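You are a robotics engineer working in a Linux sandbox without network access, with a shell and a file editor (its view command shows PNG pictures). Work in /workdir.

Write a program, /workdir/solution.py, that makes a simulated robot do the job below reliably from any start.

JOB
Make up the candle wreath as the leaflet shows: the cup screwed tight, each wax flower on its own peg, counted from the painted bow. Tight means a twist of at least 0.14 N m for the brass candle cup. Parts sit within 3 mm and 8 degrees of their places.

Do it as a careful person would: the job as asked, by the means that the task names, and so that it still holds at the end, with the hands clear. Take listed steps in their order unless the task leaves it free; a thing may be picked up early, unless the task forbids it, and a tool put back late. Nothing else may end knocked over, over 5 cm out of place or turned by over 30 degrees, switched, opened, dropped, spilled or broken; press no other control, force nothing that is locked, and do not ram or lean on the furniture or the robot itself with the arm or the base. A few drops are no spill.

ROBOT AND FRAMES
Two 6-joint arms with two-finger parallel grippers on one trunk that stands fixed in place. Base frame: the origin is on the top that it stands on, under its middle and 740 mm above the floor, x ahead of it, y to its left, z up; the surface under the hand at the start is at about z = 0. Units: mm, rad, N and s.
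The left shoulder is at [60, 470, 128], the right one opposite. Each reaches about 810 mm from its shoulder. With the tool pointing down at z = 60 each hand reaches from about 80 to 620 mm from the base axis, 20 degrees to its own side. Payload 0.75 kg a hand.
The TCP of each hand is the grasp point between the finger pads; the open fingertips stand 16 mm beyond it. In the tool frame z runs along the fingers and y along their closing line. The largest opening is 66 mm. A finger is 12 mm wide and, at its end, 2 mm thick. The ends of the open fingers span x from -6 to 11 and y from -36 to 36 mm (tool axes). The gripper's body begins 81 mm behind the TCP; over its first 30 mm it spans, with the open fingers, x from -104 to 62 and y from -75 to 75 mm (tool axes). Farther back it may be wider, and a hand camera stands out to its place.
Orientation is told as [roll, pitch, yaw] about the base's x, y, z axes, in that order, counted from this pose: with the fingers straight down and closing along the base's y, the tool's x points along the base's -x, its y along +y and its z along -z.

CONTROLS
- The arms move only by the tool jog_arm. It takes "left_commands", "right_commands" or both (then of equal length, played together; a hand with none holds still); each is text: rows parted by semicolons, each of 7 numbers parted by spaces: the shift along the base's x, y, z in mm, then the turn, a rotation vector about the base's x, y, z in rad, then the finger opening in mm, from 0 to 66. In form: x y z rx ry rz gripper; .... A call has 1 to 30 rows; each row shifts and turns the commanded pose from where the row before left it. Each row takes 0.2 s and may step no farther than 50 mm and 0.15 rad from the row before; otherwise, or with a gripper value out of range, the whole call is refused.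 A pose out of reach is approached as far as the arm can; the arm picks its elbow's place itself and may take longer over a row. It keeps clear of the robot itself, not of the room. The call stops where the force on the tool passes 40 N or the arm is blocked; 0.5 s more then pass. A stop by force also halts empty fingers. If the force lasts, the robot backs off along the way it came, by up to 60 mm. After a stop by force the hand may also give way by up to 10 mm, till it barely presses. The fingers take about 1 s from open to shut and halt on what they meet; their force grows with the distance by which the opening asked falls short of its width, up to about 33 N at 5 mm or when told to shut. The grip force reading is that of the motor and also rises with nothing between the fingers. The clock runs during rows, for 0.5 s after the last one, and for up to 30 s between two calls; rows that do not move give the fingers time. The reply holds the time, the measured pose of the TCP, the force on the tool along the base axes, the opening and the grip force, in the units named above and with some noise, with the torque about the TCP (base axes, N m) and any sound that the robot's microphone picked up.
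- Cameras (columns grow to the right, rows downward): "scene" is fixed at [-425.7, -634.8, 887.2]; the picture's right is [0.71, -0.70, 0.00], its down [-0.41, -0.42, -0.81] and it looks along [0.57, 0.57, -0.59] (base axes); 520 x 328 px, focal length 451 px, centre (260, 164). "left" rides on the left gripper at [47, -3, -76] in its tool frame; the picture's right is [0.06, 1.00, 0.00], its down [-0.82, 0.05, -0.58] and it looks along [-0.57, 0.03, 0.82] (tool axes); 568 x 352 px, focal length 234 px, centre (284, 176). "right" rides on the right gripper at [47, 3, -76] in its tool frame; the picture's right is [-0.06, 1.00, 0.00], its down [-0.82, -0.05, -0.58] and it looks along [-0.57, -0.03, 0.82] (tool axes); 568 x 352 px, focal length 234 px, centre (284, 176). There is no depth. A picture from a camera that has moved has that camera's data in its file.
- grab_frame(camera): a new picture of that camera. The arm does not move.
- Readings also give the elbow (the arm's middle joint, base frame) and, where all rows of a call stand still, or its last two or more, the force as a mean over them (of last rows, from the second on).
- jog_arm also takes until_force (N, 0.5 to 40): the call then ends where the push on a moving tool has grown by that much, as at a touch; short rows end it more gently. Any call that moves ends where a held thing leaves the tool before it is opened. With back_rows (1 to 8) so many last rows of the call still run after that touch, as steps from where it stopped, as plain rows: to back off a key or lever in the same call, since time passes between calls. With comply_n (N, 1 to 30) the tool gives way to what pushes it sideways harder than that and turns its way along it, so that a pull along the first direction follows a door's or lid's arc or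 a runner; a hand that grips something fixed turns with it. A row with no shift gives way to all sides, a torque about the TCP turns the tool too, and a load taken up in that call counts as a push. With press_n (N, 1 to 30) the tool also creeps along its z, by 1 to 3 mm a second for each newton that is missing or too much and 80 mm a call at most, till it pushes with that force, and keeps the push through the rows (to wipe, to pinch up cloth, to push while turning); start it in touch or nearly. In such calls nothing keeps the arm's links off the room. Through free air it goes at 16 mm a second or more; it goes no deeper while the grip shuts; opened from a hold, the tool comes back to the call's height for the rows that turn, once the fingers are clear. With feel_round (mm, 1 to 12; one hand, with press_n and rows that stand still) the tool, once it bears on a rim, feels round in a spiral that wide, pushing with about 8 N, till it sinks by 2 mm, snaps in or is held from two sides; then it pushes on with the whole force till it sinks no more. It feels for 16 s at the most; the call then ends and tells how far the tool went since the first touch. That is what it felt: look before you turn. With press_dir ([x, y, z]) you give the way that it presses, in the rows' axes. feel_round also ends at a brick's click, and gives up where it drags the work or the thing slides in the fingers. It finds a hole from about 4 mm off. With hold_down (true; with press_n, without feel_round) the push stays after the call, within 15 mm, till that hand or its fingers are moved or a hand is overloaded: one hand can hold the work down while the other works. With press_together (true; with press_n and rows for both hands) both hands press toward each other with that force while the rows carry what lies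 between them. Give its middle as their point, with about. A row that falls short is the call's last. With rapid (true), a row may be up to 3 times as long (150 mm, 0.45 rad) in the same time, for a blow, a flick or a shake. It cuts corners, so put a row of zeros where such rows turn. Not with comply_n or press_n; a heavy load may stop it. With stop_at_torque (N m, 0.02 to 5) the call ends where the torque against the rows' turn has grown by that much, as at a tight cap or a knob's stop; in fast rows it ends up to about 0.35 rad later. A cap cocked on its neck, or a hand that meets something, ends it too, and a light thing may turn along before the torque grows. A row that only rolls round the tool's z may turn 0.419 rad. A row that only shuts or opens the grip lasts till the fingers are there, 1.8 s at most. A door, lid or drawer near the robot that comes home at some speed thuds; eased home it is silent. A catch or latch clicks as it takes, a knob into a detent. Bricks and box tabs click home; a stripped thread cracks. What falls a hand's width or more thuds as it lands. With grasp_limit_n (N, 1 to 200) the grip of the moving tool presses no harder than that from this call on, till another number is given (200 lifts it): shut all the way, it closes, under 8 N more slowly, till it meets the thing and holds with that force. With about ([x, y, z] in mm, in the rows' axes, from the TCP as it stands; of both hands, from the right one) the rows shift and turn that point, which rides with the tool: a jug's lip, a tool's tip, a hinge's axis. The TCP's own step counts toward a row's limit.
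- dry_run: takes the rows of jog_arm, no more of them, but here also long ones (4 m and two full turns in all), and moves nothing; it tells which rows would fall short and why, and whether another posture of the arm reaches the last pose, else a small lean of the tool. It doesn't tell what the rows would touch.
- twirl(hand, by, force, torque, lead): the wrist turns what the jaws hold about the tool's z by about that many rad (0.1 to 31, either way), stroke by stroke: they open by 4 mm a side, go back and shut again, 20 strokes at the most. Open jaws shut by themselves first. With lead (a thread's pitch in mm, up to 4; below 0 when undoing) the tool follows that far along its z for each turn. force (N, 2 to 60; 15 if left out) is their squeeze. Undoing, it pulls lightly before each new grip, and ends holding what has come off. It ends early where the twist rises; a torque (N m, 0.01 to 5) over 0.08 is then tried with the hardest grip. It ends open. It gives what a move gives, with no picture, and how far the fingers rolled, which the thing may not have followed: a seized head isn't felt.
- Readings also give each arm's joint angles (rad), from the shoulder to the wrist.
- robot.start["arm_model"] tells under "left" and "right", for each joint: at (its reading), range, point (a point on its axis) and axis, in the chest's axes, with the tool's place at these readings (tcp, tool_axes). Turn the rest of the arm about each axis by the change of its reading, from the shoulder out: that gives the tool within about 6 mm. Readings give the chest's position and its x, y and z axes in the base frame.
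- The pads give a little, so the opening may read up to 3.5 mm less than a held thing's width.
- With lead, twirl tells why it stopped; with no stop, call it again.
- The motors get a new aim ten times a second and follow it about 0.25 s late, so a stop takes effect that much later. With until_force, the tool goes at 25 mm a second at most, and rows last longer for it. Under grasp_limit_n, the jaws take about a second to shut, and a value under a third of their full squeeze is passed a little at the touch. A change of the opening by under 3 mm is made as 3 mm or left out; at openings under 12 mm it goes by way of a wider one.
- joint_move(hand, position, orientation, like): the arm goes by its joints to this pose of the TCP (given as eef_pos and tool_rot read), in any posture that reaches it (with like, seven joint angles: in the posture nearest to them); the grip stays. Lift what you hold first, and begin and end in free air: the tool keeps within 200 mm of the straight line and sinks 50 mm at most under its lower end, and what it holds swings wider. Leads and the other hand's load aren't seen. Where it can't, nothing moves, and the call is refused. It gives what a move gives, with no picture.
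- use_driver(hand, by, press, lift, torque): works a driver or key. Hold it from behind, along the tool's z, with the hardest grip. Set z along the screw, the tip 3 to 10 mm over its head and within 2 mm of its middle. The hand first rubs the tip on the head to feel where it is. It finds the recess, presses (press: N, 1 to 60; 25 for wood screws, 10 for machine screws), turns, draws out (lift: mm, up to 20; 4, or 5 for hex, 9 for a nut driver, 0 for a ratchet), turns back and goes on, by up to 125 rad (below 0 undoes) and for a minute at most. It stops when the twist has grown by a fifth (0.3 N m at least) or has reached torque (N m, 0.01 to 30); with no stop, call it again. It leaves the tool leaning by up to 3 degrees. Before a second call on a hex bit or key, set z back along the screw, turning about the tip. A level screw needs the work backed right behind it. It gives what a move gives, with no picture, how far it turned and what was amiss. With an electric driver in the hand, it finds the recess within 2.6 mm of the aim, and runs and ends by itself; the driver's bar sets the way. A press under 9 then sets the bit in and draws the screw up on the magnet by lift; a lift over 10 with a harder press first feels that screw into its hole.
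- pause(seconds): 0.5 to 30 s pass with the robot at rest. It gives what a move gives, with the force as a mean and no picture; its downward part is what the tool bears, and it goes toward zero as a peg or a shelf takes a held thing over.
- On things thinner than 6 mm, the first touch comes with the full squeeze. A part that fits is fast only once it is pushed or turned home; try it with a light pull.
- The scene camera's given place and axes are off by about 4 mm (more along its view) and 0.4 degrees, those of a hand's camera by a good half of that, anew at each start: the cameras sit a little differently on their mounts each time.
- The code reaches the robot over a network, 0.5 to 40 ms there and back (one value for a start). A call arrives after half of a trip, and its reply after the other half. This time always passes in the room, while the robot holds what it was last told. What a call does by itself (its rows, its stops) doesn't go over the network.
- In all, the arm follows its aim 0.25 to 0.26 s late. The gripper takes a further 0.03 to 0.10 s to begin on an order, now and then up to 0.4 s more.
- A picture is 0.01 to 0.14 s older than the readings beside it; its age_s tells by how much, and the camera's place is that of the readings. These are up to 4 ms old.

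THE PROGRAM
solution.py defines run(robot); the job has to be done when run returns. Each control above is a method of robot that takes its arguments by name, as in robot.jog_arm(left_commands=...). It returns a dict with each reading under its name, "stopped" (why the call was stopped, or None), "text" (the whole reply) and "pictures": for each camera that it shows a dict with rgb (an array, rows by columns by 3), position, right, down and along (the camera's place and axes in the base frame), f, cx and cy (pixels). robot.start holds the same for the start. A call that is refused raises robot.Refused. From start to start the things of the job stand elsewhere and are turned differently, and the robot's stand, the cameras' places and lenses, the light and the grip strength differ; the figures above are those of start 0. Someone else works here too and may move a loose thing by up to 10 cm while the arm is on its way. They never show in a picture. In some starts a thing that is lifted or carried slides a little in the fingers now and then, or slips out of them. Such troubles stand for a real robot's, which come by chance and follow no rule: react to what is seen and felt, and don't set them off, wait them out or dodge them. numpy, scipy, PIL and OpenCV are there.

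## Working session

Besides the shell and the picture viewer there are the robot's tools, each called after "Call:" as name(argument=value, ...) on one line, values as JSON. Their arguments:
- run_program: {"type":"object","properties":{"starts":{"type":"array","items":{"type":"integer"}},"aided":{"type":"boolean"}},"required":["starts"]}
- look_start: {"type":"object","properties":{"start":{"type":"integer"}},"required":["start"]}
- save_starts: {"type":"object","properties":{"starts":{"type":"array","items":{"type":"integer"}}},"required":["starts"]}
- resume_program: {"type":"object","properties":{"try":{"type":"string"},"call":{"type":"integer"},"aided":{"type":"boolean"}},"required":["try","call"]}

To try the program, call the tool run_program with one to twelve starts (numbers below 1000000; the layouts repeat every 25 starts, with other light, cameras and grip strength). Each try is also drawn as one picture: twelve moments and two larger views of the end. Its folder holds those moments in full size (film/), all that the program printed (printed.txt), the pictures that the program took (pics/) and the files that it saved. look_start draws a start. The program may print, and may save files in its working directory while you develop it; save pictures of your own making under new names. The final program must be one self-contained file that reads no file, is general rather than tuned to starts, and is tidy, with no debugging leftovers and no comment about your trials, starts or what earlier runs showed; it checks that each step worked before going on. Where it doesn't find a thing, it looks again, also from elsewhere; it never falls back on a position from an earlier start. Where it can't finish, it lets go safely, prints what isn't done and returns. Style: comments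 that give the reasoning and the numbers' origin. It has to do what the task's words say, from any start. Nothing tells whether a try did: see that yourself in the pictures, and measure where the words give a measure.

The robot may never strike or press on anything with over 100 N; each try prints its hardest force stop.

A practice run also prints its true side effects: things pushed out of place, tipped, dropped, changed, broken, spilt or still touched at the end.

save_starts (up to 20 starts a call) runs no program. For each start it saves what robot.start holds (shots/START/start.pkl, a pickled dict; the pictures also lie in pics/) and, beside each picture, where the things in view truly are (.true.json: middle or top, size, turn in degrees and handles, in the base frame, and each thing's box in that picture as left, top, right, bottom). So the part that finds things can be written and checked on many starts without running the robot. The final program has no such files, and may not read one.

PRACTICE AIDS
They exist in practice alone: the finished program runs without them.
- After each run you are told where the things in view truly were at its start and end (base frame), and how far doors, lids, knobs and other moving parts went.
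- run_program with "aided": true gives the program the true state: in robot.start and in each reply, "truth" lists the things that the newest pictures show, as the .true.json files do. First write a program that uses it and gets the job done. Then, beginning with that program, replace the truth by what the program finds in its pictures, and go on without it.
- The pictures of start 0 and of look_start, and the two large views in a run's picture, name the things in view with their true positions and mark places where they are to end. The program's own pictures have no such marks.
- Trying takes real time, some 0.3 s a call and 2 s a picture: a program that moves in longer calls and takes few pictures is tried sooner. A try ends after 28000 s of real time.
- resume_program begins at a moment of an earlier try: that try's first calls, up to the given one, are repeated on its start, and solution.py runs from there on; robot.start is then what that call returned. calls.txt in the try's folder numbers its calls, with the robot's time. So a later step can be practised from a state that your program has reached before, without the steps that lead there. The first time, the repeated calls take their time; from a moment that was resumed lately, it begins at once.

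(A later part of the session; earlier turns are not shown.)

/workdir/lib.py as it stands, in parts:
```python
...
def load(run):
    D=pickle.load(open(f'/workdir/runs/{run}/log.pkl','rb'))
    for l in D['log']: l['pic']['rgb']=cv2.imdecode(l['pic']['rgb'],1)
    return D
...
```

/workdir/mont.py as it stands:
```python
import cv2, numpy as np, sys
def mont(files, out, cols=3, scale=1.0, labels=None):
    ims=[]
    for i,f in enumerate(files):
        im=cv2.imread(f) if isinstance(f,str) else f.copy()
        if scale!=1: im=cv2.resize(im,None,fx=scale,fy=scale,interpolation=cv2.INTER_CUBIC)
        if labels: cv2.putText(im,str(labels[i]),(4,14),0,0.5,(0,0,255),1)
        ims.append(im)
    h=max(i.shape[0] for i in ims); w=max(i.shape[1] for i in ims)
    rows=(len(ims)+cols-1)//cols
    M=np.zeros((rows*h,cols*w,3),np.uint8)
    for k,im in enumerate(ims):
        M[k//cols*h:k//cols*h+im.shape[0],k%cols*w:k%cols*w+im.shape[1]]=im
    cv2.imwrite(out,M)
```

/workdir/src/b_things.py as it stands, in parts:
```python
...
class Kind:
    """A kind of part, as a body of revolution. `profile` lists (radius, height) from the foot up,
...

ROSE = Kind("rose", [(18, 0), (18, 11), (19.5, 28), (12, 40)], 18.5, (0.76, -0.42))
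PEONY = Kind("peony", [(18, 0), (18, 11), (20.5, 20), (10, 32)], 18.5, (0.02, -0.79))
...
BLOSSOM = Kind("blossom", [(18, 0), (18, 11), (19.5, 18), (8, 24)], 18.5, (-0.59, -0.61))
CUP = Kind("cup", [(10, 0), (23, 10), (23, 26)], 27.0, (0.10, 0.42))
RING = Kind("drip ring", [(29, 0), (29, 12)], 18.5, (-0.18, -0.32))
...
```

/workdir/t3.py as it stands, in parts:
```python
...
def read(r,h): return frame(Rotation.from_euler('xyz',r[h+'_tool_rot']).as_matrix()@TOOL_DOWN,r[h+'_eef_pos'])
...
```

```bash
cd /workdir && cat src/c_view.py src/d_find.py
```

```text
# ------------------------------------------------------------------ pictures

def camera_pose(picture):
    axes = Rotation.from_matrix(np.c_[picture["right"], picture["down"], picture["along"]]).as_matrix()
    return frame(axes, picture["position"])


def blur(image, sigma):
    return cv2.GaussianBlur(np.asarray(image, np.float32), (0, 0), sigma)


class View:
    """A picture, where it was taken from, and its colours.

    Colours are log ratios less those of the table's wood in the same picture:
    red = ln(R/G), yellow = ln(G/B), light = ln(brightness). That cancels exposure
    and colour cast, and shadows change only `light`."""

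    def __init__(self, picture, pose):
        self.pose = pose
        self.focal = picture["f"]
        self.middle = np.array([picture["cx"], picture["cy"]]) - 0.5  # pixel centres at whole numbers
        rgb = blur(picture["rgb"], 0.6) + 8  # 8 keeps the grain of dark pixels in bounds
        red, yellow = np.log(rgb[..., 0] / rgb[..., 1]), np.log(rgb[..., 1] / rgb[..., 2])
        light = np.log(rgb.mean(2))
        wood = (red > 0.05) & (red < 0.45) & (yellow > 0.25) & (yellow < 0.65) & (light > 4.3)
        if wood.sum() < 500:
            wood[:] = True
        self.red, self.yellow, self.light = (c - np.median(c[wood]) for c in (red, yellow, light))
        self.free = np.ones(light.shape, np.uint8)  # 0 where the hand or its load is in the way

    def project(self, points):
        local = (np.asarray(points, float) - self.pose[:3, 3]) @ self.pose[:3, :3]
        return self.middle + self.focal * local[..., :2] / np.maximum(local[..., 2:], 1.0)

    def on_plane(self, pixels, z):
        """Where the rays through these pixels meet the level plane at height z."""
        pixels = np.asarray(pixels, float)
        rays = np.concatenate([(pixels - self.middle) / self.focal, np.ones_like(pixels[..., :1])], -1)
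        rays = rays @ self.pose[:3, :3].T
        return self.pose[:3, 3] + rays * (z - self.pose[2, 3]) / np.minimum(rays[..., 2:], -1e-3)

    def scale(self, points):
        """Pixels for each mm at these points."""
        return self.focal / np.maximum((points - self.pose[:3, 3]) @ self.pose[:3, 2], 1.0)

    def sample(self, image, points):
        """The image at a table of points in space; 0 outside the picture."""
        at = np.clip(self.project(points), -9, 9999).astype(np.float32)
        return cv2.remap(np.asarray(image, np.float32), at[..., 0], at[..., 1], cv2.INTER_LINEAR)

    def shape(self, points, margin=0):
        """Mask of the convex outline of the points, widened by `margin` pixels."""
        mask = np.zeros_like(self.free)
        at = np.clip(self.project(points), -20000, 20000).astype(np.float32)
        cv2.fillConvexPoly(mask, np.round(cv2.convexHull(at) * 16).astype(np.int32), 1, shift=4)
        return cv2.dilate(mask, np.ones((2 * margin + 1,) * 2, np.uint8)) > 0

    def hide_fingers(self, tool, opening, margin=2):
        for side in (-1, 1):
            self.free[self.shape(carry(tool, finger_points(opening, side)), margin)] = 0

    def coloured(self, kind):
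        """The pixels nearer to this kind's colour than to wood or to any other kind's."""
        if kind in (RING, CANDLE):  # both are pale, and differ from wood much as grey things do
            return (0.6 * self.red + 0.8 * self.yellow < 0.45 * kind.colour @ [0.6, 0.8]) & (self.light > -0.45) & (
                np.hypot(self.red + 0.15, self.yellow + 0.25) < 0.25)
        colours = [kind.colour, (0, 0), (-0.2, -0.4)] + [other.colour for other in FLOWERS + (CUP,) if other is not kind]
        distances = [(self.red - red) ** 2 + (self.yellow - yellow) ** 2 for red, yellow in colours]
        return distances[0] < np.min(distances[1:], axis=0)

    def wood(self):
        return np.hypot(self.red, self.yellow) < 0.17

    def green(self):
        return -self.red + 0.4 * self.yellow > 0.25

    def white(self):
        return (self.yellow < -0.14) & (self.yellow > -0.55) & (self.red > -0.36) & (self.red < 0.05) & (self.light > -0.4)

    def dark(self):
        """The robot's near-black plastic and the painted bow."""
        return (self.light < -0.5) & (self.red > -0.4) & (self.red < 0.1) & (self.yellow > -0.7) & (self.yellow < -0.1)


# ------------------------------------------------------------------ finding things

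def best_fit(view, model, guess, span, step):
    """Searches (x, y, yaw) within `span` of `guess` for the place where a model fits best.
    The model lists (points, evidence); evidence is an image that is positive where such a
    point may lie. The search starts at `step` (mm, rad) and refines. Returns place and score."""
    step, span = np.array([step[0], step[0], step[1]]), np.array(span, float)
    best = (np.array(guess, float), -np.inf)
    for _ in range(4):
        x, y, yaws = (c + s * np.arange(-round(h / s), round(h / s) + 1) for c, h, s in zip(best[0], span, step))
        shifts = np.array([(a, b, 0) for a in x for b in y])
        for yaw in yaws:
            for some in np.array_split(shifts, len(shifts) // 2000 + 1):
                score = sum(view.sample(evidence, some[:, None] + points @ about(2, yaw).T).mean(1)
                            for points, evidence in model)
                if score.max() > best[1]:
                    best = (np.r_[some[score.argmax(), :2], yaw], float(score.max()))
        span, step = step, step / 2
    return best


def leaflet_point(across, up):
    """A point of the leaflet's face, `up` mm along its slant."""
    return up * np.sin(LEAFLET_SLANT), across, up * np.cos(LEAFLET_SLANT)


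def find_leaflet(view, guess, span):
    """Its white lower margin and ends, with bare table before and beside them."""
    margin = [leaflet_point(y, up) for y in np.linspace(-205, 205, 24) for up in (4, 12)]
    ends = [leaflet_point(y, up) for y in (-205, 205) for up in np.linspace(10, 150, 8)]
    before = [(x, y, 0) for y in np.linspace(-230, 230, 24) for x in (-4, -14)]
    beside = [(x, y, 0) for y in (-226, -216, 216, 226) for x in (-4, 2, 8)]
    paper = (2.0 * view.white() - 1) * view.free * ~view.dark()
    table = (2.0 * view.wood() - 1) * view.free * ~view.dark()
    model = [(np.array(margin), 0.4 * paper), (np.array(ends), 0.1 * paper),
             (np.array(before), 0.3 * table), (np.array(beside), 0.2 * table)]
    place, score = best_fit(view, model, guess, span, (8.0, 0.05))
    return level_pose(*place), score


def find_board(view, room, guess, span):
    """The garland's ring on plain wood, with the dark bow in it."""
    free = view.free * ~leaflet_shape(view, room)
    wood, dark = view.wood(), view.dark()
    ring = np.concatenate([circle(r, BOARD_TOP, 30) @ about(2, r) for r in (71, 77.5, 84)])
    bare = np.concatenate([circle(r, BOARD_TOP, 20) for r in (50, 102)])
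    bow = np.array([(r * np.cos(a), r * np.sin(a), BOARD_TOP) for r in (76, 82, 88) for a in (-0.16, -0.08, 0, 0.08, 0.16)])
    model = [(ring, (1.4 * view.green() - 0.4 * wood) * free), (bare, -1.0 * view.green() * free), (bow, 0.3 * dark * free)]
    place, score = best_fit(view, model, guess, span, (8.0, 0.2))
    return place, score


def leaflet_shape(view, room):
    if room.leaflet is None:
        return np.zeros(view.free.shape, bool)
    corners = [leaflet_point(y, up) for y in (-LEAFLET_HALF, LEAFLET_HALF) for up in (0, LEAFLET_TOP / np.cos(LEAFLET_SLANT))]
    corners += [(LEAFLET_DEPTH, y, 0) for y in (-LEAFLET_HALF, LEAFLET_HALF)]
    return view.shape(carry(room.leaflet, corners), 2)


PEG_MIDDLES = PEGS + [0, 0, 4.3]  # the middle of a chamfered peg's outline


def find_pegs(view, board, gate):
    """The pegs that show within `gate` mm of where this board pose puts them: their numbers and pixels."""
    count, labels, stats, middles = cv2.connectedComponentsWithStats(view.white().astype(np.uint8), connectivity=4)
    cut = np.r_[0, labels[view.free == 0], labels[[0, -1]].ravel(), labels[:, [0, -1]].ravel()]
    whole = np.setdiff1d(np.arange(count), cut)
    points = carry(board, PEG_MIDDLES)
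    numbers, pixels = [], []
    for k, (at, scale) in enumerate(zip(view.project(points), view.scale(points))):
        size = stats[whole, cv2.CC_STAT_AREA] / scale**2  # a peg shows 50 to 110 mm^2
        miss = np.where((size > 35) & (size < 170), np.linalg.norm(middles[whole] - at, axis=1) / scale, np.inf)
        if miss.min(initial=np.inf) < gate:
            numbers.append(k)
            pixels.append(middles[whole[miss.argmin()]])
    return np.array(numbers, int), np.array(pixels).reshape(-1, 2)


class Calibration:
    """Kalman filter for what makes the readings untrue (six joint zeros and the camera's seat,
    for each arm) together with the board's place, against which they are measured."""

    # Spreads before the first look: the zeros add up to the stated 2 to 6 degrees at the hand.
    ARM = np.r_[np.radians([1.2, 0.6, 0.6, 2.5, 1.7, 2.5]), [2.0, 2.0, 2.7], np.radians([0.25] * 3)]
    BOARD = np.array([40.0, 40.0, 0.3])
    JITTER = np.array([0.25] * 3 + [0.002] * 3)  # what the model leaves unexplained in one picture's pose
    NOISE = 0.3  # pixels

    def __init__(self):
        self.state = np.zeros(27)
        self.spread = np.diag(np.r_[self.ARM, self.ARM, self.BOARD] ** 2)

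    def forget_board(self, place):
        self.state[24:] = place
        self.spread[24:], self.spread[:, 24:] = 0, 0
        self.spread[24:, 24:] = np.diag(self.BOARD**2)

    def linearised(self, arm, view, numbers, x):
        """Where these pegs would show under the state and jitter x, and how that changes with x."""
        def predict(x):
            view.pose = nudged(arm.camera(view.joints, x), x[27:])
            return view.project(carry(level_pose(*x[24:27], BOARD_TOP), PEG_MIDDLES[numbers])).ravel()

        here = predict(x)
        slope = np.array([(predict(x + step) - here) / 1e-4 for step in np.eye(33) * 1e-4]).T
        view.pose = arm.camera(view.joints, self.state)
        noise = (slope[:, 27:] * self.JITTER**2) @ slope[:, 27:].T + self.NOISE**2 * np.eye(len(here))
        return here, slope[:, :27], noise

    def information(self, arm, view, numbers):
        """What a picture of these pegs would add to the inverse of the spread."""
        _, slope, noise = self.linearised(arm, view, numbers, np.r_[self.state, np.zeros(6)])
        return slope.T @ np.linalg.solve(noise, slope)

    def learn(self, arm, view, numbers, pixels):
        """Takes in the pegs of one picture, unless too few of them agree with what is known."""
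        while len(numbers) >= 5:
            state = self.state
            for _ in range(4):
                here, slope, noise = self.linearised(arm, view, numbers, np.r_[state, np.zeros(6)])
                news = pixels.ravel() - here + slope @ (state - self.state)
                weight = np.linalg.inv(slope @ self.spread @ slope.T + noise)
                gain = self.spread @ slope.T @ weight
                state = self.state + gain @ news
            odd = (np.abs(weight @ news) / np.sqrt(np.diag(weight))).reshape(-1, 2).max(1)  # in spreads
            print("     fit", len(numbers), round(news @ weight @ news, 1), odd.max().round(2))
            if odd.max() < 3.5 and news @ weight @ news < 80:  # chance gives about 2 for each peg
                self.state, self.spread = state, self.spread - gain @ slope @ self.spread
                view.pose = arm.camera(view.joints, self.state)
                return True
            numbers, pixels = (np.delete(a, odd.argmax(), axis=0) for a in (numbers, pixels))
        return False
```

```bash
cd /workdir && cat src/e_arm.py src/f_plan.py src/g_job.py
```

```text
# ------------------------------------------------------------------ the arms

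def finger_points(opening, side):
    """One finger in the tool's frame: a pyramid that widens from its tip."""
    return np.array([(2 + across * (5 + 0.32 * up), side * (opening / 2 + outer * (3 + 0.42 * up)), 16 - up)
                     for up in (0, 5, 10, 15, 20, 26, 32, 40, 50, 62, 75) for across in (-1, 0, 1) for outer in (0, 1)])


# The gripper's body with its camera, and the wrist behind it.
BODY = np.array([(x, side * y, z) for z in (-81, -130) for side in (-1, 1)
                 for x, y in ((-104, 0), (-104, 35), (-75, 55), (-45, 75), (0, 75), (45, 75), (62, 25), (62, 0))]
                + list(circle(45, -220, 8)))


def hand_points(opening):
    return np.r_[finger_points(opening, 1), finger_points(opening, -1), BODY]


OPEN_HAND = hand_points(66.0)


class Arm:
    """Moves one arm to true poses, allowing for its joints' zeros and friction."""

    # How far each joint trails its command while it turns, in rad (half the dead band at a reversal).
    TRAIL = np.array([0.003, 0.009, 0.006, 0.0012, 0.0028, 0.0025])
    REACH = 592.0  # from shoulder to wrist; the straight arm has 606

    def __init__(self, robot, hand, calibration):
        self.robot, self.hand, self.calibration = robot, hand, calibration
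        self.side = 1 if hand == "left" else -1
        self.slots = slice(0, 12) if hand == "left" else slice(12, 24)
        self.link = Linkage(robot.start, hand)
        self.trail = np.zeros(6)
        self.opening = 66.0
        self.load = None
        self.parked = False
        self.take(robot.start)
        self.mount = inverse(self.reading) @ camera_pose(robot.start["pictures"][hand])

    def take(self, reply):
        self.reply = reply
        rotation = Rotation.from_euler("xyz", reply[self.hand + "_tool_rot"]).as_matrix() @ TOOL_DOWN
        self.reading = frame(rotation, reply[self.hand + "_eef_pos"])
        self.joints = self.link.joints(self.reading)
        self.width = reply[self.hand + "_width"]
        return reply["stopped"] if "stopped" in reply else None

    @property
    def zeros(self):
        return self.calibration.state[self.slots][:6]

    @property
    def pose(self):
        return self.link.pose(self.joints + self.zeros)

    def lens(self, state):
        """The camera's pose in the tool's frame under a state of the calibration."""
        return nudged(self.mount, state[self.slots][6:])

    def camera(self, joints, state):
        return self.link.pose(joints + state[self.slots][:6]) @ self.lens(state)

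    # Paths are straight in (heading, radius, height, yaw less heading, lean) about the shoulder.
    # They then swing round the pedestal and keep the wrist's roll within its range.

    def heading(self, point):
        return np.arctan2(point[1] - self.link.shoulder[1], point[0] - self.link.shoulder[0])

    def polar(self, pose):
        yaw, lean = yaw_and_lean(pose)
        heading = self.heading(pose[:3, 3])
        return np.array([heading, flat(pose[:3, 3] - self.link.shoulder), pose[2, 3], wrap(yaw - heading), lean])

    def within_reach(self, pose, reach=REACH):
        out = about(2, self.heading(pose[:3, 3]))[:, 0]
        for _ in range(4):
            pose = shifted(pose, -out * max(0.0, self.link.stretch(pose) - reach))
        return pose

    def pose_at(self, polar):
        heading, radius, z, yaw, lean = polar
        place = self.link.shoulder * [1, 1, 0] + about(2, heading)[:, 0] * radius + UP * z
        return self.within_reach(tool_pose(place, heading + yaw, lean))

    def path(self, corners, step=38.0):
        poses = []
        for start, end in zip(corners, corners[1:]):
            heading, radius, z, yaw, lean = end - start
            length = np.linalg.norm([heading * max(start[1], end[1]), radius, z])
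            count = int(np.ceil(max(length / step, np.hypot(abs(yaw) + abs(heading), lean) / 0.13) - 0.01))
            poses += [self.pose_at(start + (end - start) * (k + 1) / count) for k in range(count)]
        return poses

    def strain(self, pose):
        """0 for an easy posture; 1 at the edge of what the arm does well."""
        q = self.link.joints(pose)
        return max(0.0, (self.link.stretch(pose) - 555) / 32, (0.6 - q[4]) / 0.3, (q[4] - 1.9) / 0.22,
                   (abs(q[5]) - 2.5) / 0.35, (q[2] - 1.0) / 0.25, (-0.6 - q[1]) / 0.4)

    def points(self, pose, shape):
        """The hand's shape at this pose, with the elbow's corner, which stands out behind the upper arm."""
        q = self.link.joints(pose)
        elbow = self.link.shoulder + about(2, q[0]) @ about(1, q[1] - 0.2) @ UP * 300
        return np.r_[carry(pose, shape), [elbow + [0, 50, 0]]]

    def jog(self, rows, **options):
        """Plays rows of shifts and turns. Returns why it stopped, or None."""
        counts = [int(max(np.linalg.norm(row[:3]) / 49.5, np.linalg.norm(row[3:]) / 0.148)) + 1 for row in rows]
        rows = [row / count for row, count in zip(rows, counts) for _ in range(count)]
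        for first in range(0, len(rows), 30):
            text = "; ".join(" ".join(f"{v:.5f}" for v in (*row, self.opening)) for row in rows[first:first + 30])
            stopped = self.take(self.robot.jog_arm(**{self.hand + "_commands": text}, **options))
            if stopped:
                return stopped
        return None

    def drive(self, path, **options):
        """Goes through joint readings. Rows are relative to the command, which leads each joint by its trail."""
        joints, trail, rows = self.joints, self.trail, []
        command = self.link.pose(joints + trail)
        for goal in path:
            turning = np.abs(goal - joints) > 0.0005
            trail = np.where(turning, np.sign(goal - joints) * self.TRAIL, trail)
            joints = np.where(turning, goal, joints)
            rows.append(gap(command, self.link.pose(joints + trail)))
            command = self.link.pose(joints + trail)
        stopped = self.jog(rows, **options)
        self.trail = np.zeros(6) if stopped else np.clip(joints + trail - self.joints, -self.TRAIL, self.TRAIL)
        return stopped

    def follow(self, poses, **options):
        """Goes through true poses and comes to rest."""
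        return self.drive([self.link.joints(pose) - self.zeros for pose in poses + poses[-1:]], **options)

    def move(self, goal, step=38.0):
        return self.follow(self.path([self.polar(self.pose), self.polar(goal)], step))

    def fine_step(self, shift, point, level=False):
        """Joint readings that shift a point of the tool a little. The heavy joints stick and jump,
        so the wrist's light ones do the sideways part, and the shoulder only the height."""
        q = self.joints + self.zeros
        used = [3 if abs(np.sin(q[4])) > 0.5 else 0, 4] + ([] if level else [1])
        here = carry(self.link.pose(q), point)
        lever = np.array([(carry(self.link.pose(q + np.eye(6)[j] * 1e-4), point) - here) / 1e-4 for j in used]).T
        joints = self.joints.copy()
        joints[used] += np.linalg.solve(lever[:len(used)], shift[:len(used)])
        return joints

    def settle(self, goal, point=(0, 0, 0), tolerance=0.5, height=1.5):
        """Corrects until a point of the tool is that near its goal, sideways and in height. Returns the miss."""
        for attempt in range(11):
            miss = carry(goal, point) - carry(self.pose, point)
            coarse = flat(miss) > 4 or abs(miss[2]) > 12 or np.linalg.norm(gap(self.pose, goal)[3:]) > 0.035
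            if attempt == 10 or not coarse and flat(miss) < tolerance and abs(miss[2]) < height:
                return miss
            if coarse:
                self.move(goal)
            else:
                self.drive([self.fine_step(miss, point, level=abs(miss[2]) < height)])

    def grip(self, opening, **options):
        self.opening = opening
        return self.jog([np.zeros(6)], **options)


# ------------------------------------------------------------------ planning

CRUISE = 92.0  # fingertips and load pass over the candle, the tallest loose thing, wherever it stands
LEANS = (0.0, 0.15, -0.15, 0.3, -0.3, 0.45, -0.45)
HOPELESS = 20.0  # a cost from which on a plan isn't tried


def route(room, arm, goal, shape):
    """Poses that take the hand's shape to the goal: up, across and down, drawn in or raised if need be."""
    start, end = arm.polar(arm.pose), arm.polar(goal)
    posts = room.posts()
    floor = max(CRUISE - (shape @ pose[2, :3]).min() for pose in (arm.pose, goal))
    best = None
    for rise, inner, outer in ((0, 0, 900), (0, 300, 900), (0, 0, 480), (50, 300, 420), (100, 330, 360), (160, 360, 360)):
        corners = [start]
        for corner, order in ((start, 1), (end, -1)):
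            raised = np.r_[corner[:2], max(corner[2], floor), corner[3:]]
            drawn = np.r_[corner[0], np.clip(corner[1], inner, outer), raised[2] + rise, corner[3:]]
            corners += [raised, drawn][::order]
        between = arm.path(corners[1:])
        room_left = min([min(room.clearance(arm.points(pose, shape), posts), (1.3 - arm.strain(pose)) * 100)
                         for pose in between], default=np.inf)
        if best is None or room_left > best[0] + 3:
            best = room_left, corners + [end]
        if room_left > 10:
            break
    return arm.path(best[1])


def stance(room, arm, foot, kind, lean, opening, without):
    """The yaw at which this arm best holds a part that stands at `foot`. Returns its cost and the pose."""
    shape, posts = hand_points(opening), room.posts(without)
    posts = posts[np.hypot(*(posts[:, :2] - foot[:2]).T) - posts[:, 2] < 260]
    best = (np.inf, None)
    for yaw in sorted(np.linspace(-2.7, 2.7, 55), key=abs):
        pose = tool_pose(foot + UP * kind.grip, arm.heading(foot) + yaw, lean)
        strain = arm.strain(pose)
        cost = 0.2 * abs(yaw) + 8 * lean**2 + 3 * strain**2
        if strain < 1 and cost < best[0]:
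            room_left = room.clearance(arm.points(pose, shape), posts)
            cost += max(0.0, 8 - room_left) ** 2 / 4
            best = min(best, (cost, pose), key=lambda option: option[0])
    return best


# ------------------------------------------------------------------ the job

class Job:
    # Looks at the left half of the table as (x, y, z, yaw); together they cover the arm's reach.
    TABLE_LOOKS = ((180, 30, 260, 0.2), (130, 220, 320, -0.3), (300, 380, 320, 1.15), (300, 380, 260, 0.15))

    def __init__(self, robot):
        self.robot = robot
        self.calibration = Calibration()
        self.arms = [Arm(robot, hand, self.calibration) for hand in HANDS]
        self.room = Room()

    def blank_view(self, arm, picture, joints):
        view = View(picture, arm.camera(joints, self.calibration.state))
        view.joints = joints
        view.hide_fingers(arm.link.pose(joints + arm.zeros), arm.width)
        return view

    def look(self, arm):
        picture = self.robot.grab_frame(camera=arm.hand)["pictures"][arm.hand]
        arm.joints = arm.link.joints(camera_pose(picture) @ inverse(arm.mount))
        return self.blank_view(arm, picture, arm.joints)

    def travel(self, arm, goal):
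        for other in self.arms:
            if other is not arm and not other.parked:
                self.park(other)
        arm.parked = False
        return arm.follow(route(self.room, arm, goal, hand_points(arm.opening)))

    def park(self, arm):
        arm.follow(route(self.room, arm, tool_pose([300, 440 * arm.side, 260], 0), hand_points(arm.opening)))
        arm.parked = True

    def board_looks(self, arm):
        """Five safe poses from which the pegs tell most about the arm's calibration."""
        board, posts, options = self.room.board, self.room.posts(), []
        pegs = carry(board, PEG_MIDDLES)
        view = View(self.robot.start["pictures"][arm.hand], arm.mount)
        view.hide_fingers(np.eye(4), 66, margin=8)
        for yaw, lean, distance in itertools.product(np.linspace(-2.6, 2.6, 9), (-0.6, -0.3, 0, 0.3), (210, 280, 360)):
            pose = tool_pose([0, 0, 0], arm.heading(board[:3, 3]) + yaw, lean)
            camera = pose @ arm.mount
            pose = shifted(pose, board[:3, 3] - camera[:3, 3] - camera[:3, 2] * distance)
            pose = arm.within_reach(shifted(pose, UP * max(0, CRUISE + 35 - pose[2, 3])), 575)
            view.pose, view.joints = pose @ arm.mount, arm.link.joints(pose) - arm.zeros
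            numbers = np.flatnonzero(view.sample(view.free, pegs[None])[0] > 0.9)
            # Before calibration the hand may be 30 mm from where it is read.
            if len(numbers) > 5 and arm.strain(pose) < 0.7 and self.room.clearance(arm.points(pose, OPEN_HAND), posts) > 30:
                options.append((pose, self.calibration.information(arm, view, numbers)))
        known, chosen = np.linalg.inv(self.calibration.spread), []
        print("  options", len(options))
        while options and len(chosen) < 5:
            pose, information = options.pop(np.argmax([np.linalg.slogdet(known + o[1])[1] for o in options]))
            known = known + information
            chosen.append(pose)
        return sorted(chosen, key=lambda pose: arm.polar(pose)[3])

    def learn(self, arm, view):
        """Improves the calibration from the pegs in this view. True if they fitted."""
        # 50 mm allow for the uncalibrated hand; less than half a peg's pitch of yaw keeps the count right.
        seen, score = find_board(view, self.room, self.calibration.state[24:], (48, 48, 0))
        numbers, pixels = find_pegs(view, level_pose(*seen, BOARD_TOP), 18)
        print("    board", (seen - self.calibration.state[24:]) * [1, 1, 57], round(score, 2), numbers)
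        learnt = self.calibration.learn(arm, view, numbers, pixels)
        self.room.board = level_pose(*self.calibration.state[24:], BOARD_TOP)
        return learnt

    def calibrate(self, arm):
        good = 0
        for pose in self.board_looks(arm):
            print("  look", arm.polar(pose))
            self.travel(arm, pose)
            good += self.learn(arm, self.look(arm))
        return good
```

```bash
cd /workdir && cat exp_base.py exp.py mk.sh lib.py; ls runs | tail -30
```

```text
import pickle, traceback, sys
np.set_printoptions(precision=2,suppress=True,linewidth=190,threshold=100000)
class Spy:
    def __init__(s,robot): s.r=robot; s.start=robot.start; s.Refused=robot.Refused; s.truth=robot.start.get('truth'); s.n=0; s.t=0; s.known={}; s.pic=None
    def __getattr__(s,name):
        def call(**kw):
            r=getattr(s.r,name)(**kw); s.n+=1; s.t=r.get('t',s.t)
            if name=='grab_frame': s.truth=r.get('truth'); s.pic=r['pictures'][kw['camera']]
            else:
                odd=[l for l in r['text'].split('\n') if not l.startswith(('t:','left_','right_','chest','left joints','right joints','every row'))]
                if odd or r['stopped']: print('   #',s.n,name,r.get('t'),r['stopped'],odd)
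            return r
        return call
def true_leaflet(T):
    t=[t for t in T if 'leaflet' in t['name']]
    if not t: return None
    t=t[0]; P=level_pose(*t['centre'][:2],np.radians(t['yaw']+90)); return shifted(P,-96*P[:3,0])
def true_board(T):
    t=[t for t in T if 'board' in t['name']]
    return np.r_[t[0]['centre'][:2],np.radians(t[0]['yaw']-90)] if t else None
def true_kind(t):
    for k in KINDS[::-1]:
        if t['name'].endswith(k.name): return k
class Exp(Job):
    def __init__(s,robot):
        Job.__init__(s,Spy(robot)); s.log=[]; s.tag=''
    def record(s,hand,**kw):
        p=dict(s.robot.pic); p['rgb']=cv2.imencode('.png',np.asarray(p['rgb']))[1]
        s.log.append(dict(tag=s.tag,hand=hand,pic=p,truth=s.robot.truth,state=s.calibration.state.copy(),t=s.robot.t,n=s.robot.n,**kw))
    def look(s,arm):
        v=Job.look(s,arm); s.record(arm.hand,joints=arm.joints.copy(),width=arm.width,pose=v.pose.copy(),tool=arm.pose); return v
    def scene(s):
        s.robot.grab_frame(camera='scene'); s.tag='scene'; s.record('scene')
    def true(s,n,near=None):
        T=[t for t in s.robot.truth if t['name'].endswith(n)]
        if near is not None: T.sort(key=lambda t:flat(np.array(t['centre'][:2])-near[:2]))
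        return T[0] if T else None
    def show(s,a,msg,goal=None):
        print(msg,'t',a.reply['t'],'p',a.pose[:3,3],'' if goal is None else gap(goal,a.pose)*[1,1,1,57,57,57],'F',a.reply[a.hand+'_force'],'M',a.reply[a.hand+'_wrist_torque'],'w',a.width,a.reply[a.hand+'_grasp_force'])
    def tell(s,*names,near=None):
        for n in names:
            t=s.true(n,near); print('    truth',n,t and (t['centre'],t['yaw'],t['tilt'],t['foot_top_z']))
def run(robot):
    x=Exp(robot)
    try: experiment(x)
    except Exception: traceback.print_exc(file=sys.stdout)
    pickle.dump(dict(start=robot.start,log=x.log,state=x.calibration.state,spread=x.calibration.spread),open('log.pkl','wb'))
def experiment(x):
    for a in x.arms: x.park(a)
    x.scene(); T=x.robot.truth
    v=View(x.robot.pic,camera_pose(x.robot.pic))
    x.room.leaflet,sc=find_leaflet(v,(500,100,0),(160,320,.2))
    if true_leaflet(T) is not None:
        e=gap(true_leaflet(T),x.room.leaflet); print('leaflet',e[[0,1,5]]*[1,1,57],sc)
        if flat(e)>20: x.room.leaflet=true_leaflet(T)
    b,sb=find_board(v,x.room,(300,100,0),(300,400,np.pi)); e=b-true_board(T); e[2]=wrap(e[2]); print('board',e*[1,1,57],sb)
    if flat(e)>20 or abs(e[2])>.3: b=true_board(T)
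    x.calibration.forget_board(b); x.room.board=level_pose(*b,BOARD_TOP)
    parts={}
    def note():
        for t in x.robot.truth:
            if true_kind(t): parts[tuple(t['centre'][:2])]=true_kind(t)
    note()
    for a in x.arms:
        x.tag='calibrate'; print(a.hand,x.calibrate(a),np.degrees(a.zeros),x.calibration.state[a.slots][6:9],'t',x.robot.t)
        x.tag='survey'
        for X,Y,Z,yaw in x.TABLE_LOOKS:
            x.travel(a,tool_pose([X,Y*a.side,Z],yaw*a.side,-.3)); x.learn(a,x.look(a)); note()
    print('board',x.calibration.state[24:]*[1,1,57],true_board(x.log[-5]['truth']),'t',x.robot.t)
    x.room.loose=[Part(k,[*p,0]) for p,k in parts.items()]
    for a in x.arms[::-1]:
        for p in sorted(x.room.loose,key=lambda p:p.foot[1]):
            if (p.foot[1]>30)!=(a.side>0): continue
            c,G=min((stance(x.room,a,p.foot,p.kind,l,66,p) for l in LEANS),key=lambda o:o[0])
            
            if G is None: continue
            x.tag='over '+p.kind.name; x.travel(a,a.within_reach(shifted(G,UP*(p.kind.height+16+22-p.kind.grip)))); x.look(a)
    print('t',x.robot.t)
cat src/*.py exp_base.py exp.py > solution.py
import glob,pickle,time,sys
exec(''.join(open(f).read() for f in sorted(glob.glob('/workdir/src/*.py'))))
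from mont import mont
np.set_printoptions(precision=2,suppress=True,linewidth=190)
def true_leaflet(T):
    t=[t for t in T if 'leaflet' in t['name']]
    if not t: return None
    t=t[0]; P=level_pose(*t['centre'][:2],np.radians(t['yaw']+90)); return shifted(P,-96*P[:3,0])
def true_board(T):
    t=[t for t in T if 'board' in t['name']]
    return np.r_[t[0]['centre'][:2],np.radians(t[0]['yaw']-90)] if t else None
def load(run):
    D=pickle.load(open(f'/workdir/runs/{run}/log.pkl','rb'))
    for l in D['log']: l['pic']['rgb']=cv2.imdecode(l['pic']['rgb'],1)
    return D
def true_kind(t):
    for k in KINDS[::-1]:
        if t['name'].endswith(k.name): return k
class Fake:
    def __init__(s,start): s.start=start
def job_of(D):
    j=Job(Fake(D['start'])); j.calibration.state=D['state']; j.calibration.spread=D['spread']; return j
def view_of(j,l,final=True):
    if l['hand']=='scene': return View(l['pic'],camera_pose(l['pic']))
    a=j.arms[HANDS.index(l['hand'])]; a.width=l['width']; a.joints=l['joints']
    v=j.blank_view(a,l['pic'],l['joints'])
    if not final: v.pose=l['pose']
    return v
import io,contextlib,os
def recal(D):
    """job with calibration against the true board"""
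    j=job_of(D); old=D['state'].copy(); O=[]
    for l in D['log']:
        if l['tag'] in('calibrate','survey'):
            v=view_of(j,l); O.append((l,v,*find_pegs(v,level_pose(*old[24:],20),8)))
    c=j.calibration; c.__init__(); tb=true_board(D['log'][0]['truth']); c.state=old.copy(); c.state[24:]=tb; c.spread[24:,24:]=np.diag([.3,.3,.005])**2
    with contextlib.redirect_stdout(io.StringIO()):
        for l,v,n,px in O: c.learn(j.arms[HANDS.index(l['hand'])],v,n,px)
    j.room.board=level_pose(*tb,20)
    for l in D['log']:
        if true_leaflet(l['truth']) is not None: j.room.leaflet=true_leaflet(l['truth'])
    return j
def runs(pat): return [os.path.basename(r) for r in sorted(glob.glob('/workdir/runs/'+pat))]
003_start0
004_start0
005_start1
005_start18
005_start7
006_start7
007_start7
008_start3
008_start7
009_start7
010_start7
011_start0
011_start2
012_start101
012_start103
012_start104
012_start105
012_start106
012_start107
012_start108
012_start109
012_start110
012_start111
012_start112
012_start113
```

View /workdir/start0/pics/000_scene.png

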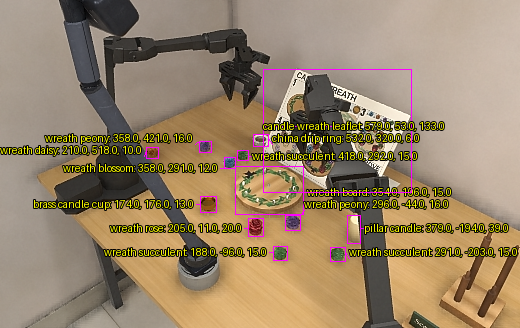

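```bash
cd /workdir && cat mont.py; cat t17.py; python3 - <<'E'
from lib import *
D=load('012_start101')
for l in D['log']: print(l['tag'],l['hand'],l['t'],len(l['truth']))
print(D['log'][0]['truth'][:3])
E
```

```text
import cv2, numpy as np, sys
def mont(files, out, cols=3, scale=1.0, labels=None):
    ims=[]
    for i,f in enumerate(files):
        im=cv2.imread(f) if isinstance(f,str) else f.copy()
        if scale!=1: im=cv2.resize(im,None,fx=scale,fy=scale,interpolation=cv2.INTER_CUBIC)
        if labels: cv2.putText(im,str(labels[i]),(4,14),0,0.5,(0,0,255),1)
        ims.append(im)
    h=max(i.shape[0] for i in ims); w=max(i.shape[1] for i in ims)
    rows=(len(ims)+cols-1)//cols
    M=np.zeros((rows*h,cols*w,3),np.uint8)
    for k,im in enumerate(ims):
        M[k//cols*h:k//cols*h+im.shape[0],k%cols*w:k%cols*w+im.shape[1]]=im
    cv2.imwrite(out,M)
from lib import *
from scipy.optimize import least_squares
A=np.linspace(0,2*np.pi,36,endpoint=False); U=np.c_[np.cos(A),np.sin(A)]; A2=np.linspace(0,2*np.pi,72,endpoint=False); Nn=np.c_[np.cos(A2),np.sin(A2)]
DOT=U@Nn.T
def radial(v,pts,c):
    h=((v.project(pts)-c)@Nn.T).max(0); return np.where(DOT>.1,h/np.maximum(DOT,.1),1e9).min(1)
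S={k.name:[] for k in FLOWERS}
class Lite(View):
    def __init__(s,v): s.pose,s.focal,s.middle=v.pose,v.focal,v.middle
for r in runs('01[2]_*'):
    D=load(r); j=recal(D)
    for l in D['log']:
        if l['hand']=='scene': continue
        v=view_of(j,l); bad=(v.free==0)|leaflet_shape(v,j.room)|v.shape(carry(j.room.board,circle(100)))
        for t in l['truth']:
            k=true_kind(t)
            if k not in FLOWERS: continue
            c=np.r_[t['centre'][:2],0]; sc=v.scale(c)
            if not .9<sc<3: continue
            pts=k.outline*[1.3,1.3,1.1]+c; px=v.project(pts)
            if px.min()<0 or px[:,0].max()>567 or px[:,1].max()>351 or bad[v.shape(pts)].any(): continue
            m=v.coloured(k).astype(np.float32); c0=v.project(c+UP*k.height/2); R=radial(v,pts,c0)
            s=np.linspace(0,1,100); at=(c0+U[:,None]*(R[:,None]*s)[...,None]).astype(np.float32)
            g=cv2.remap(m,at[...,0],at[...,1],cv2.INTER_LINEAR); g[:,:40]=1
            d=(c-v.pose[:3,3]); S[k.name].append((Lite(v),c,c0,g.mean(1)*R,sc,np.degrees(np.arctan2(flat(d),-d[2]))))
for k in FLOWERS:
    prof=lambda p:[(p[0],0),(p[1],p[2]),(p[3],p[4]),(p[5],k.height-1)]
    p0=np.array([17,k.radius-1,k.height*.45,k.radius-3,k.height*.75,6])
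    def f(p):
        o=np.concatenate([circle(a,b) for a,b in prof(p)])
        return np.r_[np.concatenate([(radial(v,o+c,c0)-R)/sc for v,c,c0,R,sc,ang in S[k.name]]),(p-p0)/1.0]
    r=least_squares(f,p0,loss='soft_l1',diff_step=.01)
    print(k.name,len(S[k.name]),np.percentile([s[-1] for s in S[k.name]],[10,50,90]),np.round(prof(r.x),1).tolist(),r.fun.std())
scene scene 5.5 16
calibrate left 14.3 16
calibrate left 16.7 16
calibrate left 22.7 16
calibrate left 26.1 16
calibrate left 28.4 16
survey left 30.6 16
survey left 32.6 16
survey left 36.6 16
survey left 39.0 16
calibrate right 47.7 13
calibrate right 50.2 14
calibrate right 53.4 13
calibrate right 58.0 13
calibrate right 61.0 13
survey right 68.5 13
survey right 70.5 13
survey right 73.7 16
survey right 76.0 16
over peony right 78.0 16
over rose right 80.4 16
over succulent right 83.2 14
over cup right 87.0 16
over candle right 89.1 14
over succulent left 96.5 16
over blossom left 98.6 16
over daisy left 102.0 16
over peony left 104.2 16
over rose left 106.0 16
over succulent left 108.0 16
over drip ring left 110.5 16
[{'name': 'wreath board', 'centre': [272.0, 52.0, 15.0], 'size': [208.0, 208.0, 29.0], 'yaw': -98.0, 'tilt': 0, 'foot_top_z': [0.0, 29.0]}, {'name': 'wreath rose', 'centre': [320.0, 316.0, 20.0], 'size': [39.0, 38.0, 40.0], 'yaw': 145.0, 'tilt': 0, 'foot_top_z': [0.0, 40.0]}, {'name': 'wreath succulent', 'centre': [34.0, -188.0, 15.0], 'size': [37.0, 36.0, 30.0], 'yaw': -150.0, 'tilt': 0, 'foot_top_z': [0.0, 30.0]}]
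```

```bash
cd /workdir && python3 - <<'E'
import re
s=open('src/b_things.py').read()
a=s.index('ROSE = Kind'); b=s.index('CUP = Kind')
s=s[:a]+'''ROSE = Kind("rose", [(16.3, 0), (19.4, 25), (17.6, 30), (7, 39.5)], 18.5, (0.76, -0.42))
PEONY = Kind("peony", [(16.1, 0), (19.2, 14), (18, 20), (5.5, 31.5)], 18.5, (0.02, -0.79))
SUCCULENT = Kind("succulent", [(15.4, 0), (17.5, 12), (17, 15), (4.5, 29.5)], 18.5, (-0.56, 0.13))
DAISY = Kind("daisy", [(16.7, 0), (19.5, 13), (18.9, 16), (6, 20.5)], 18.5, (0.26, 0.24))
BLOSSOM = Kind("blossom", [(13.7, 0), (17.6, 10), (17.4, 20), (6, 23.5)], 18.5, (-0.59, -0.61))
'''+s[b:]
open('src/b_things.py','w').write(s)
from lib import *
D=load('012_start101')
L=[l for l in D['log'] if l['tag']=='survey'][:4]+[l for l in D['log'] if l['tag'] in('over cup','over candle','over drip ring','over daisy','over blossom')]
mont([cv2.cvtColor(l['pic']['rgb'],cv2.COLOR_RGB2BGR) for l in L],'v/a.png',3,labels=[l['tag'] for l in L])
E
```

```text
(no output)
```

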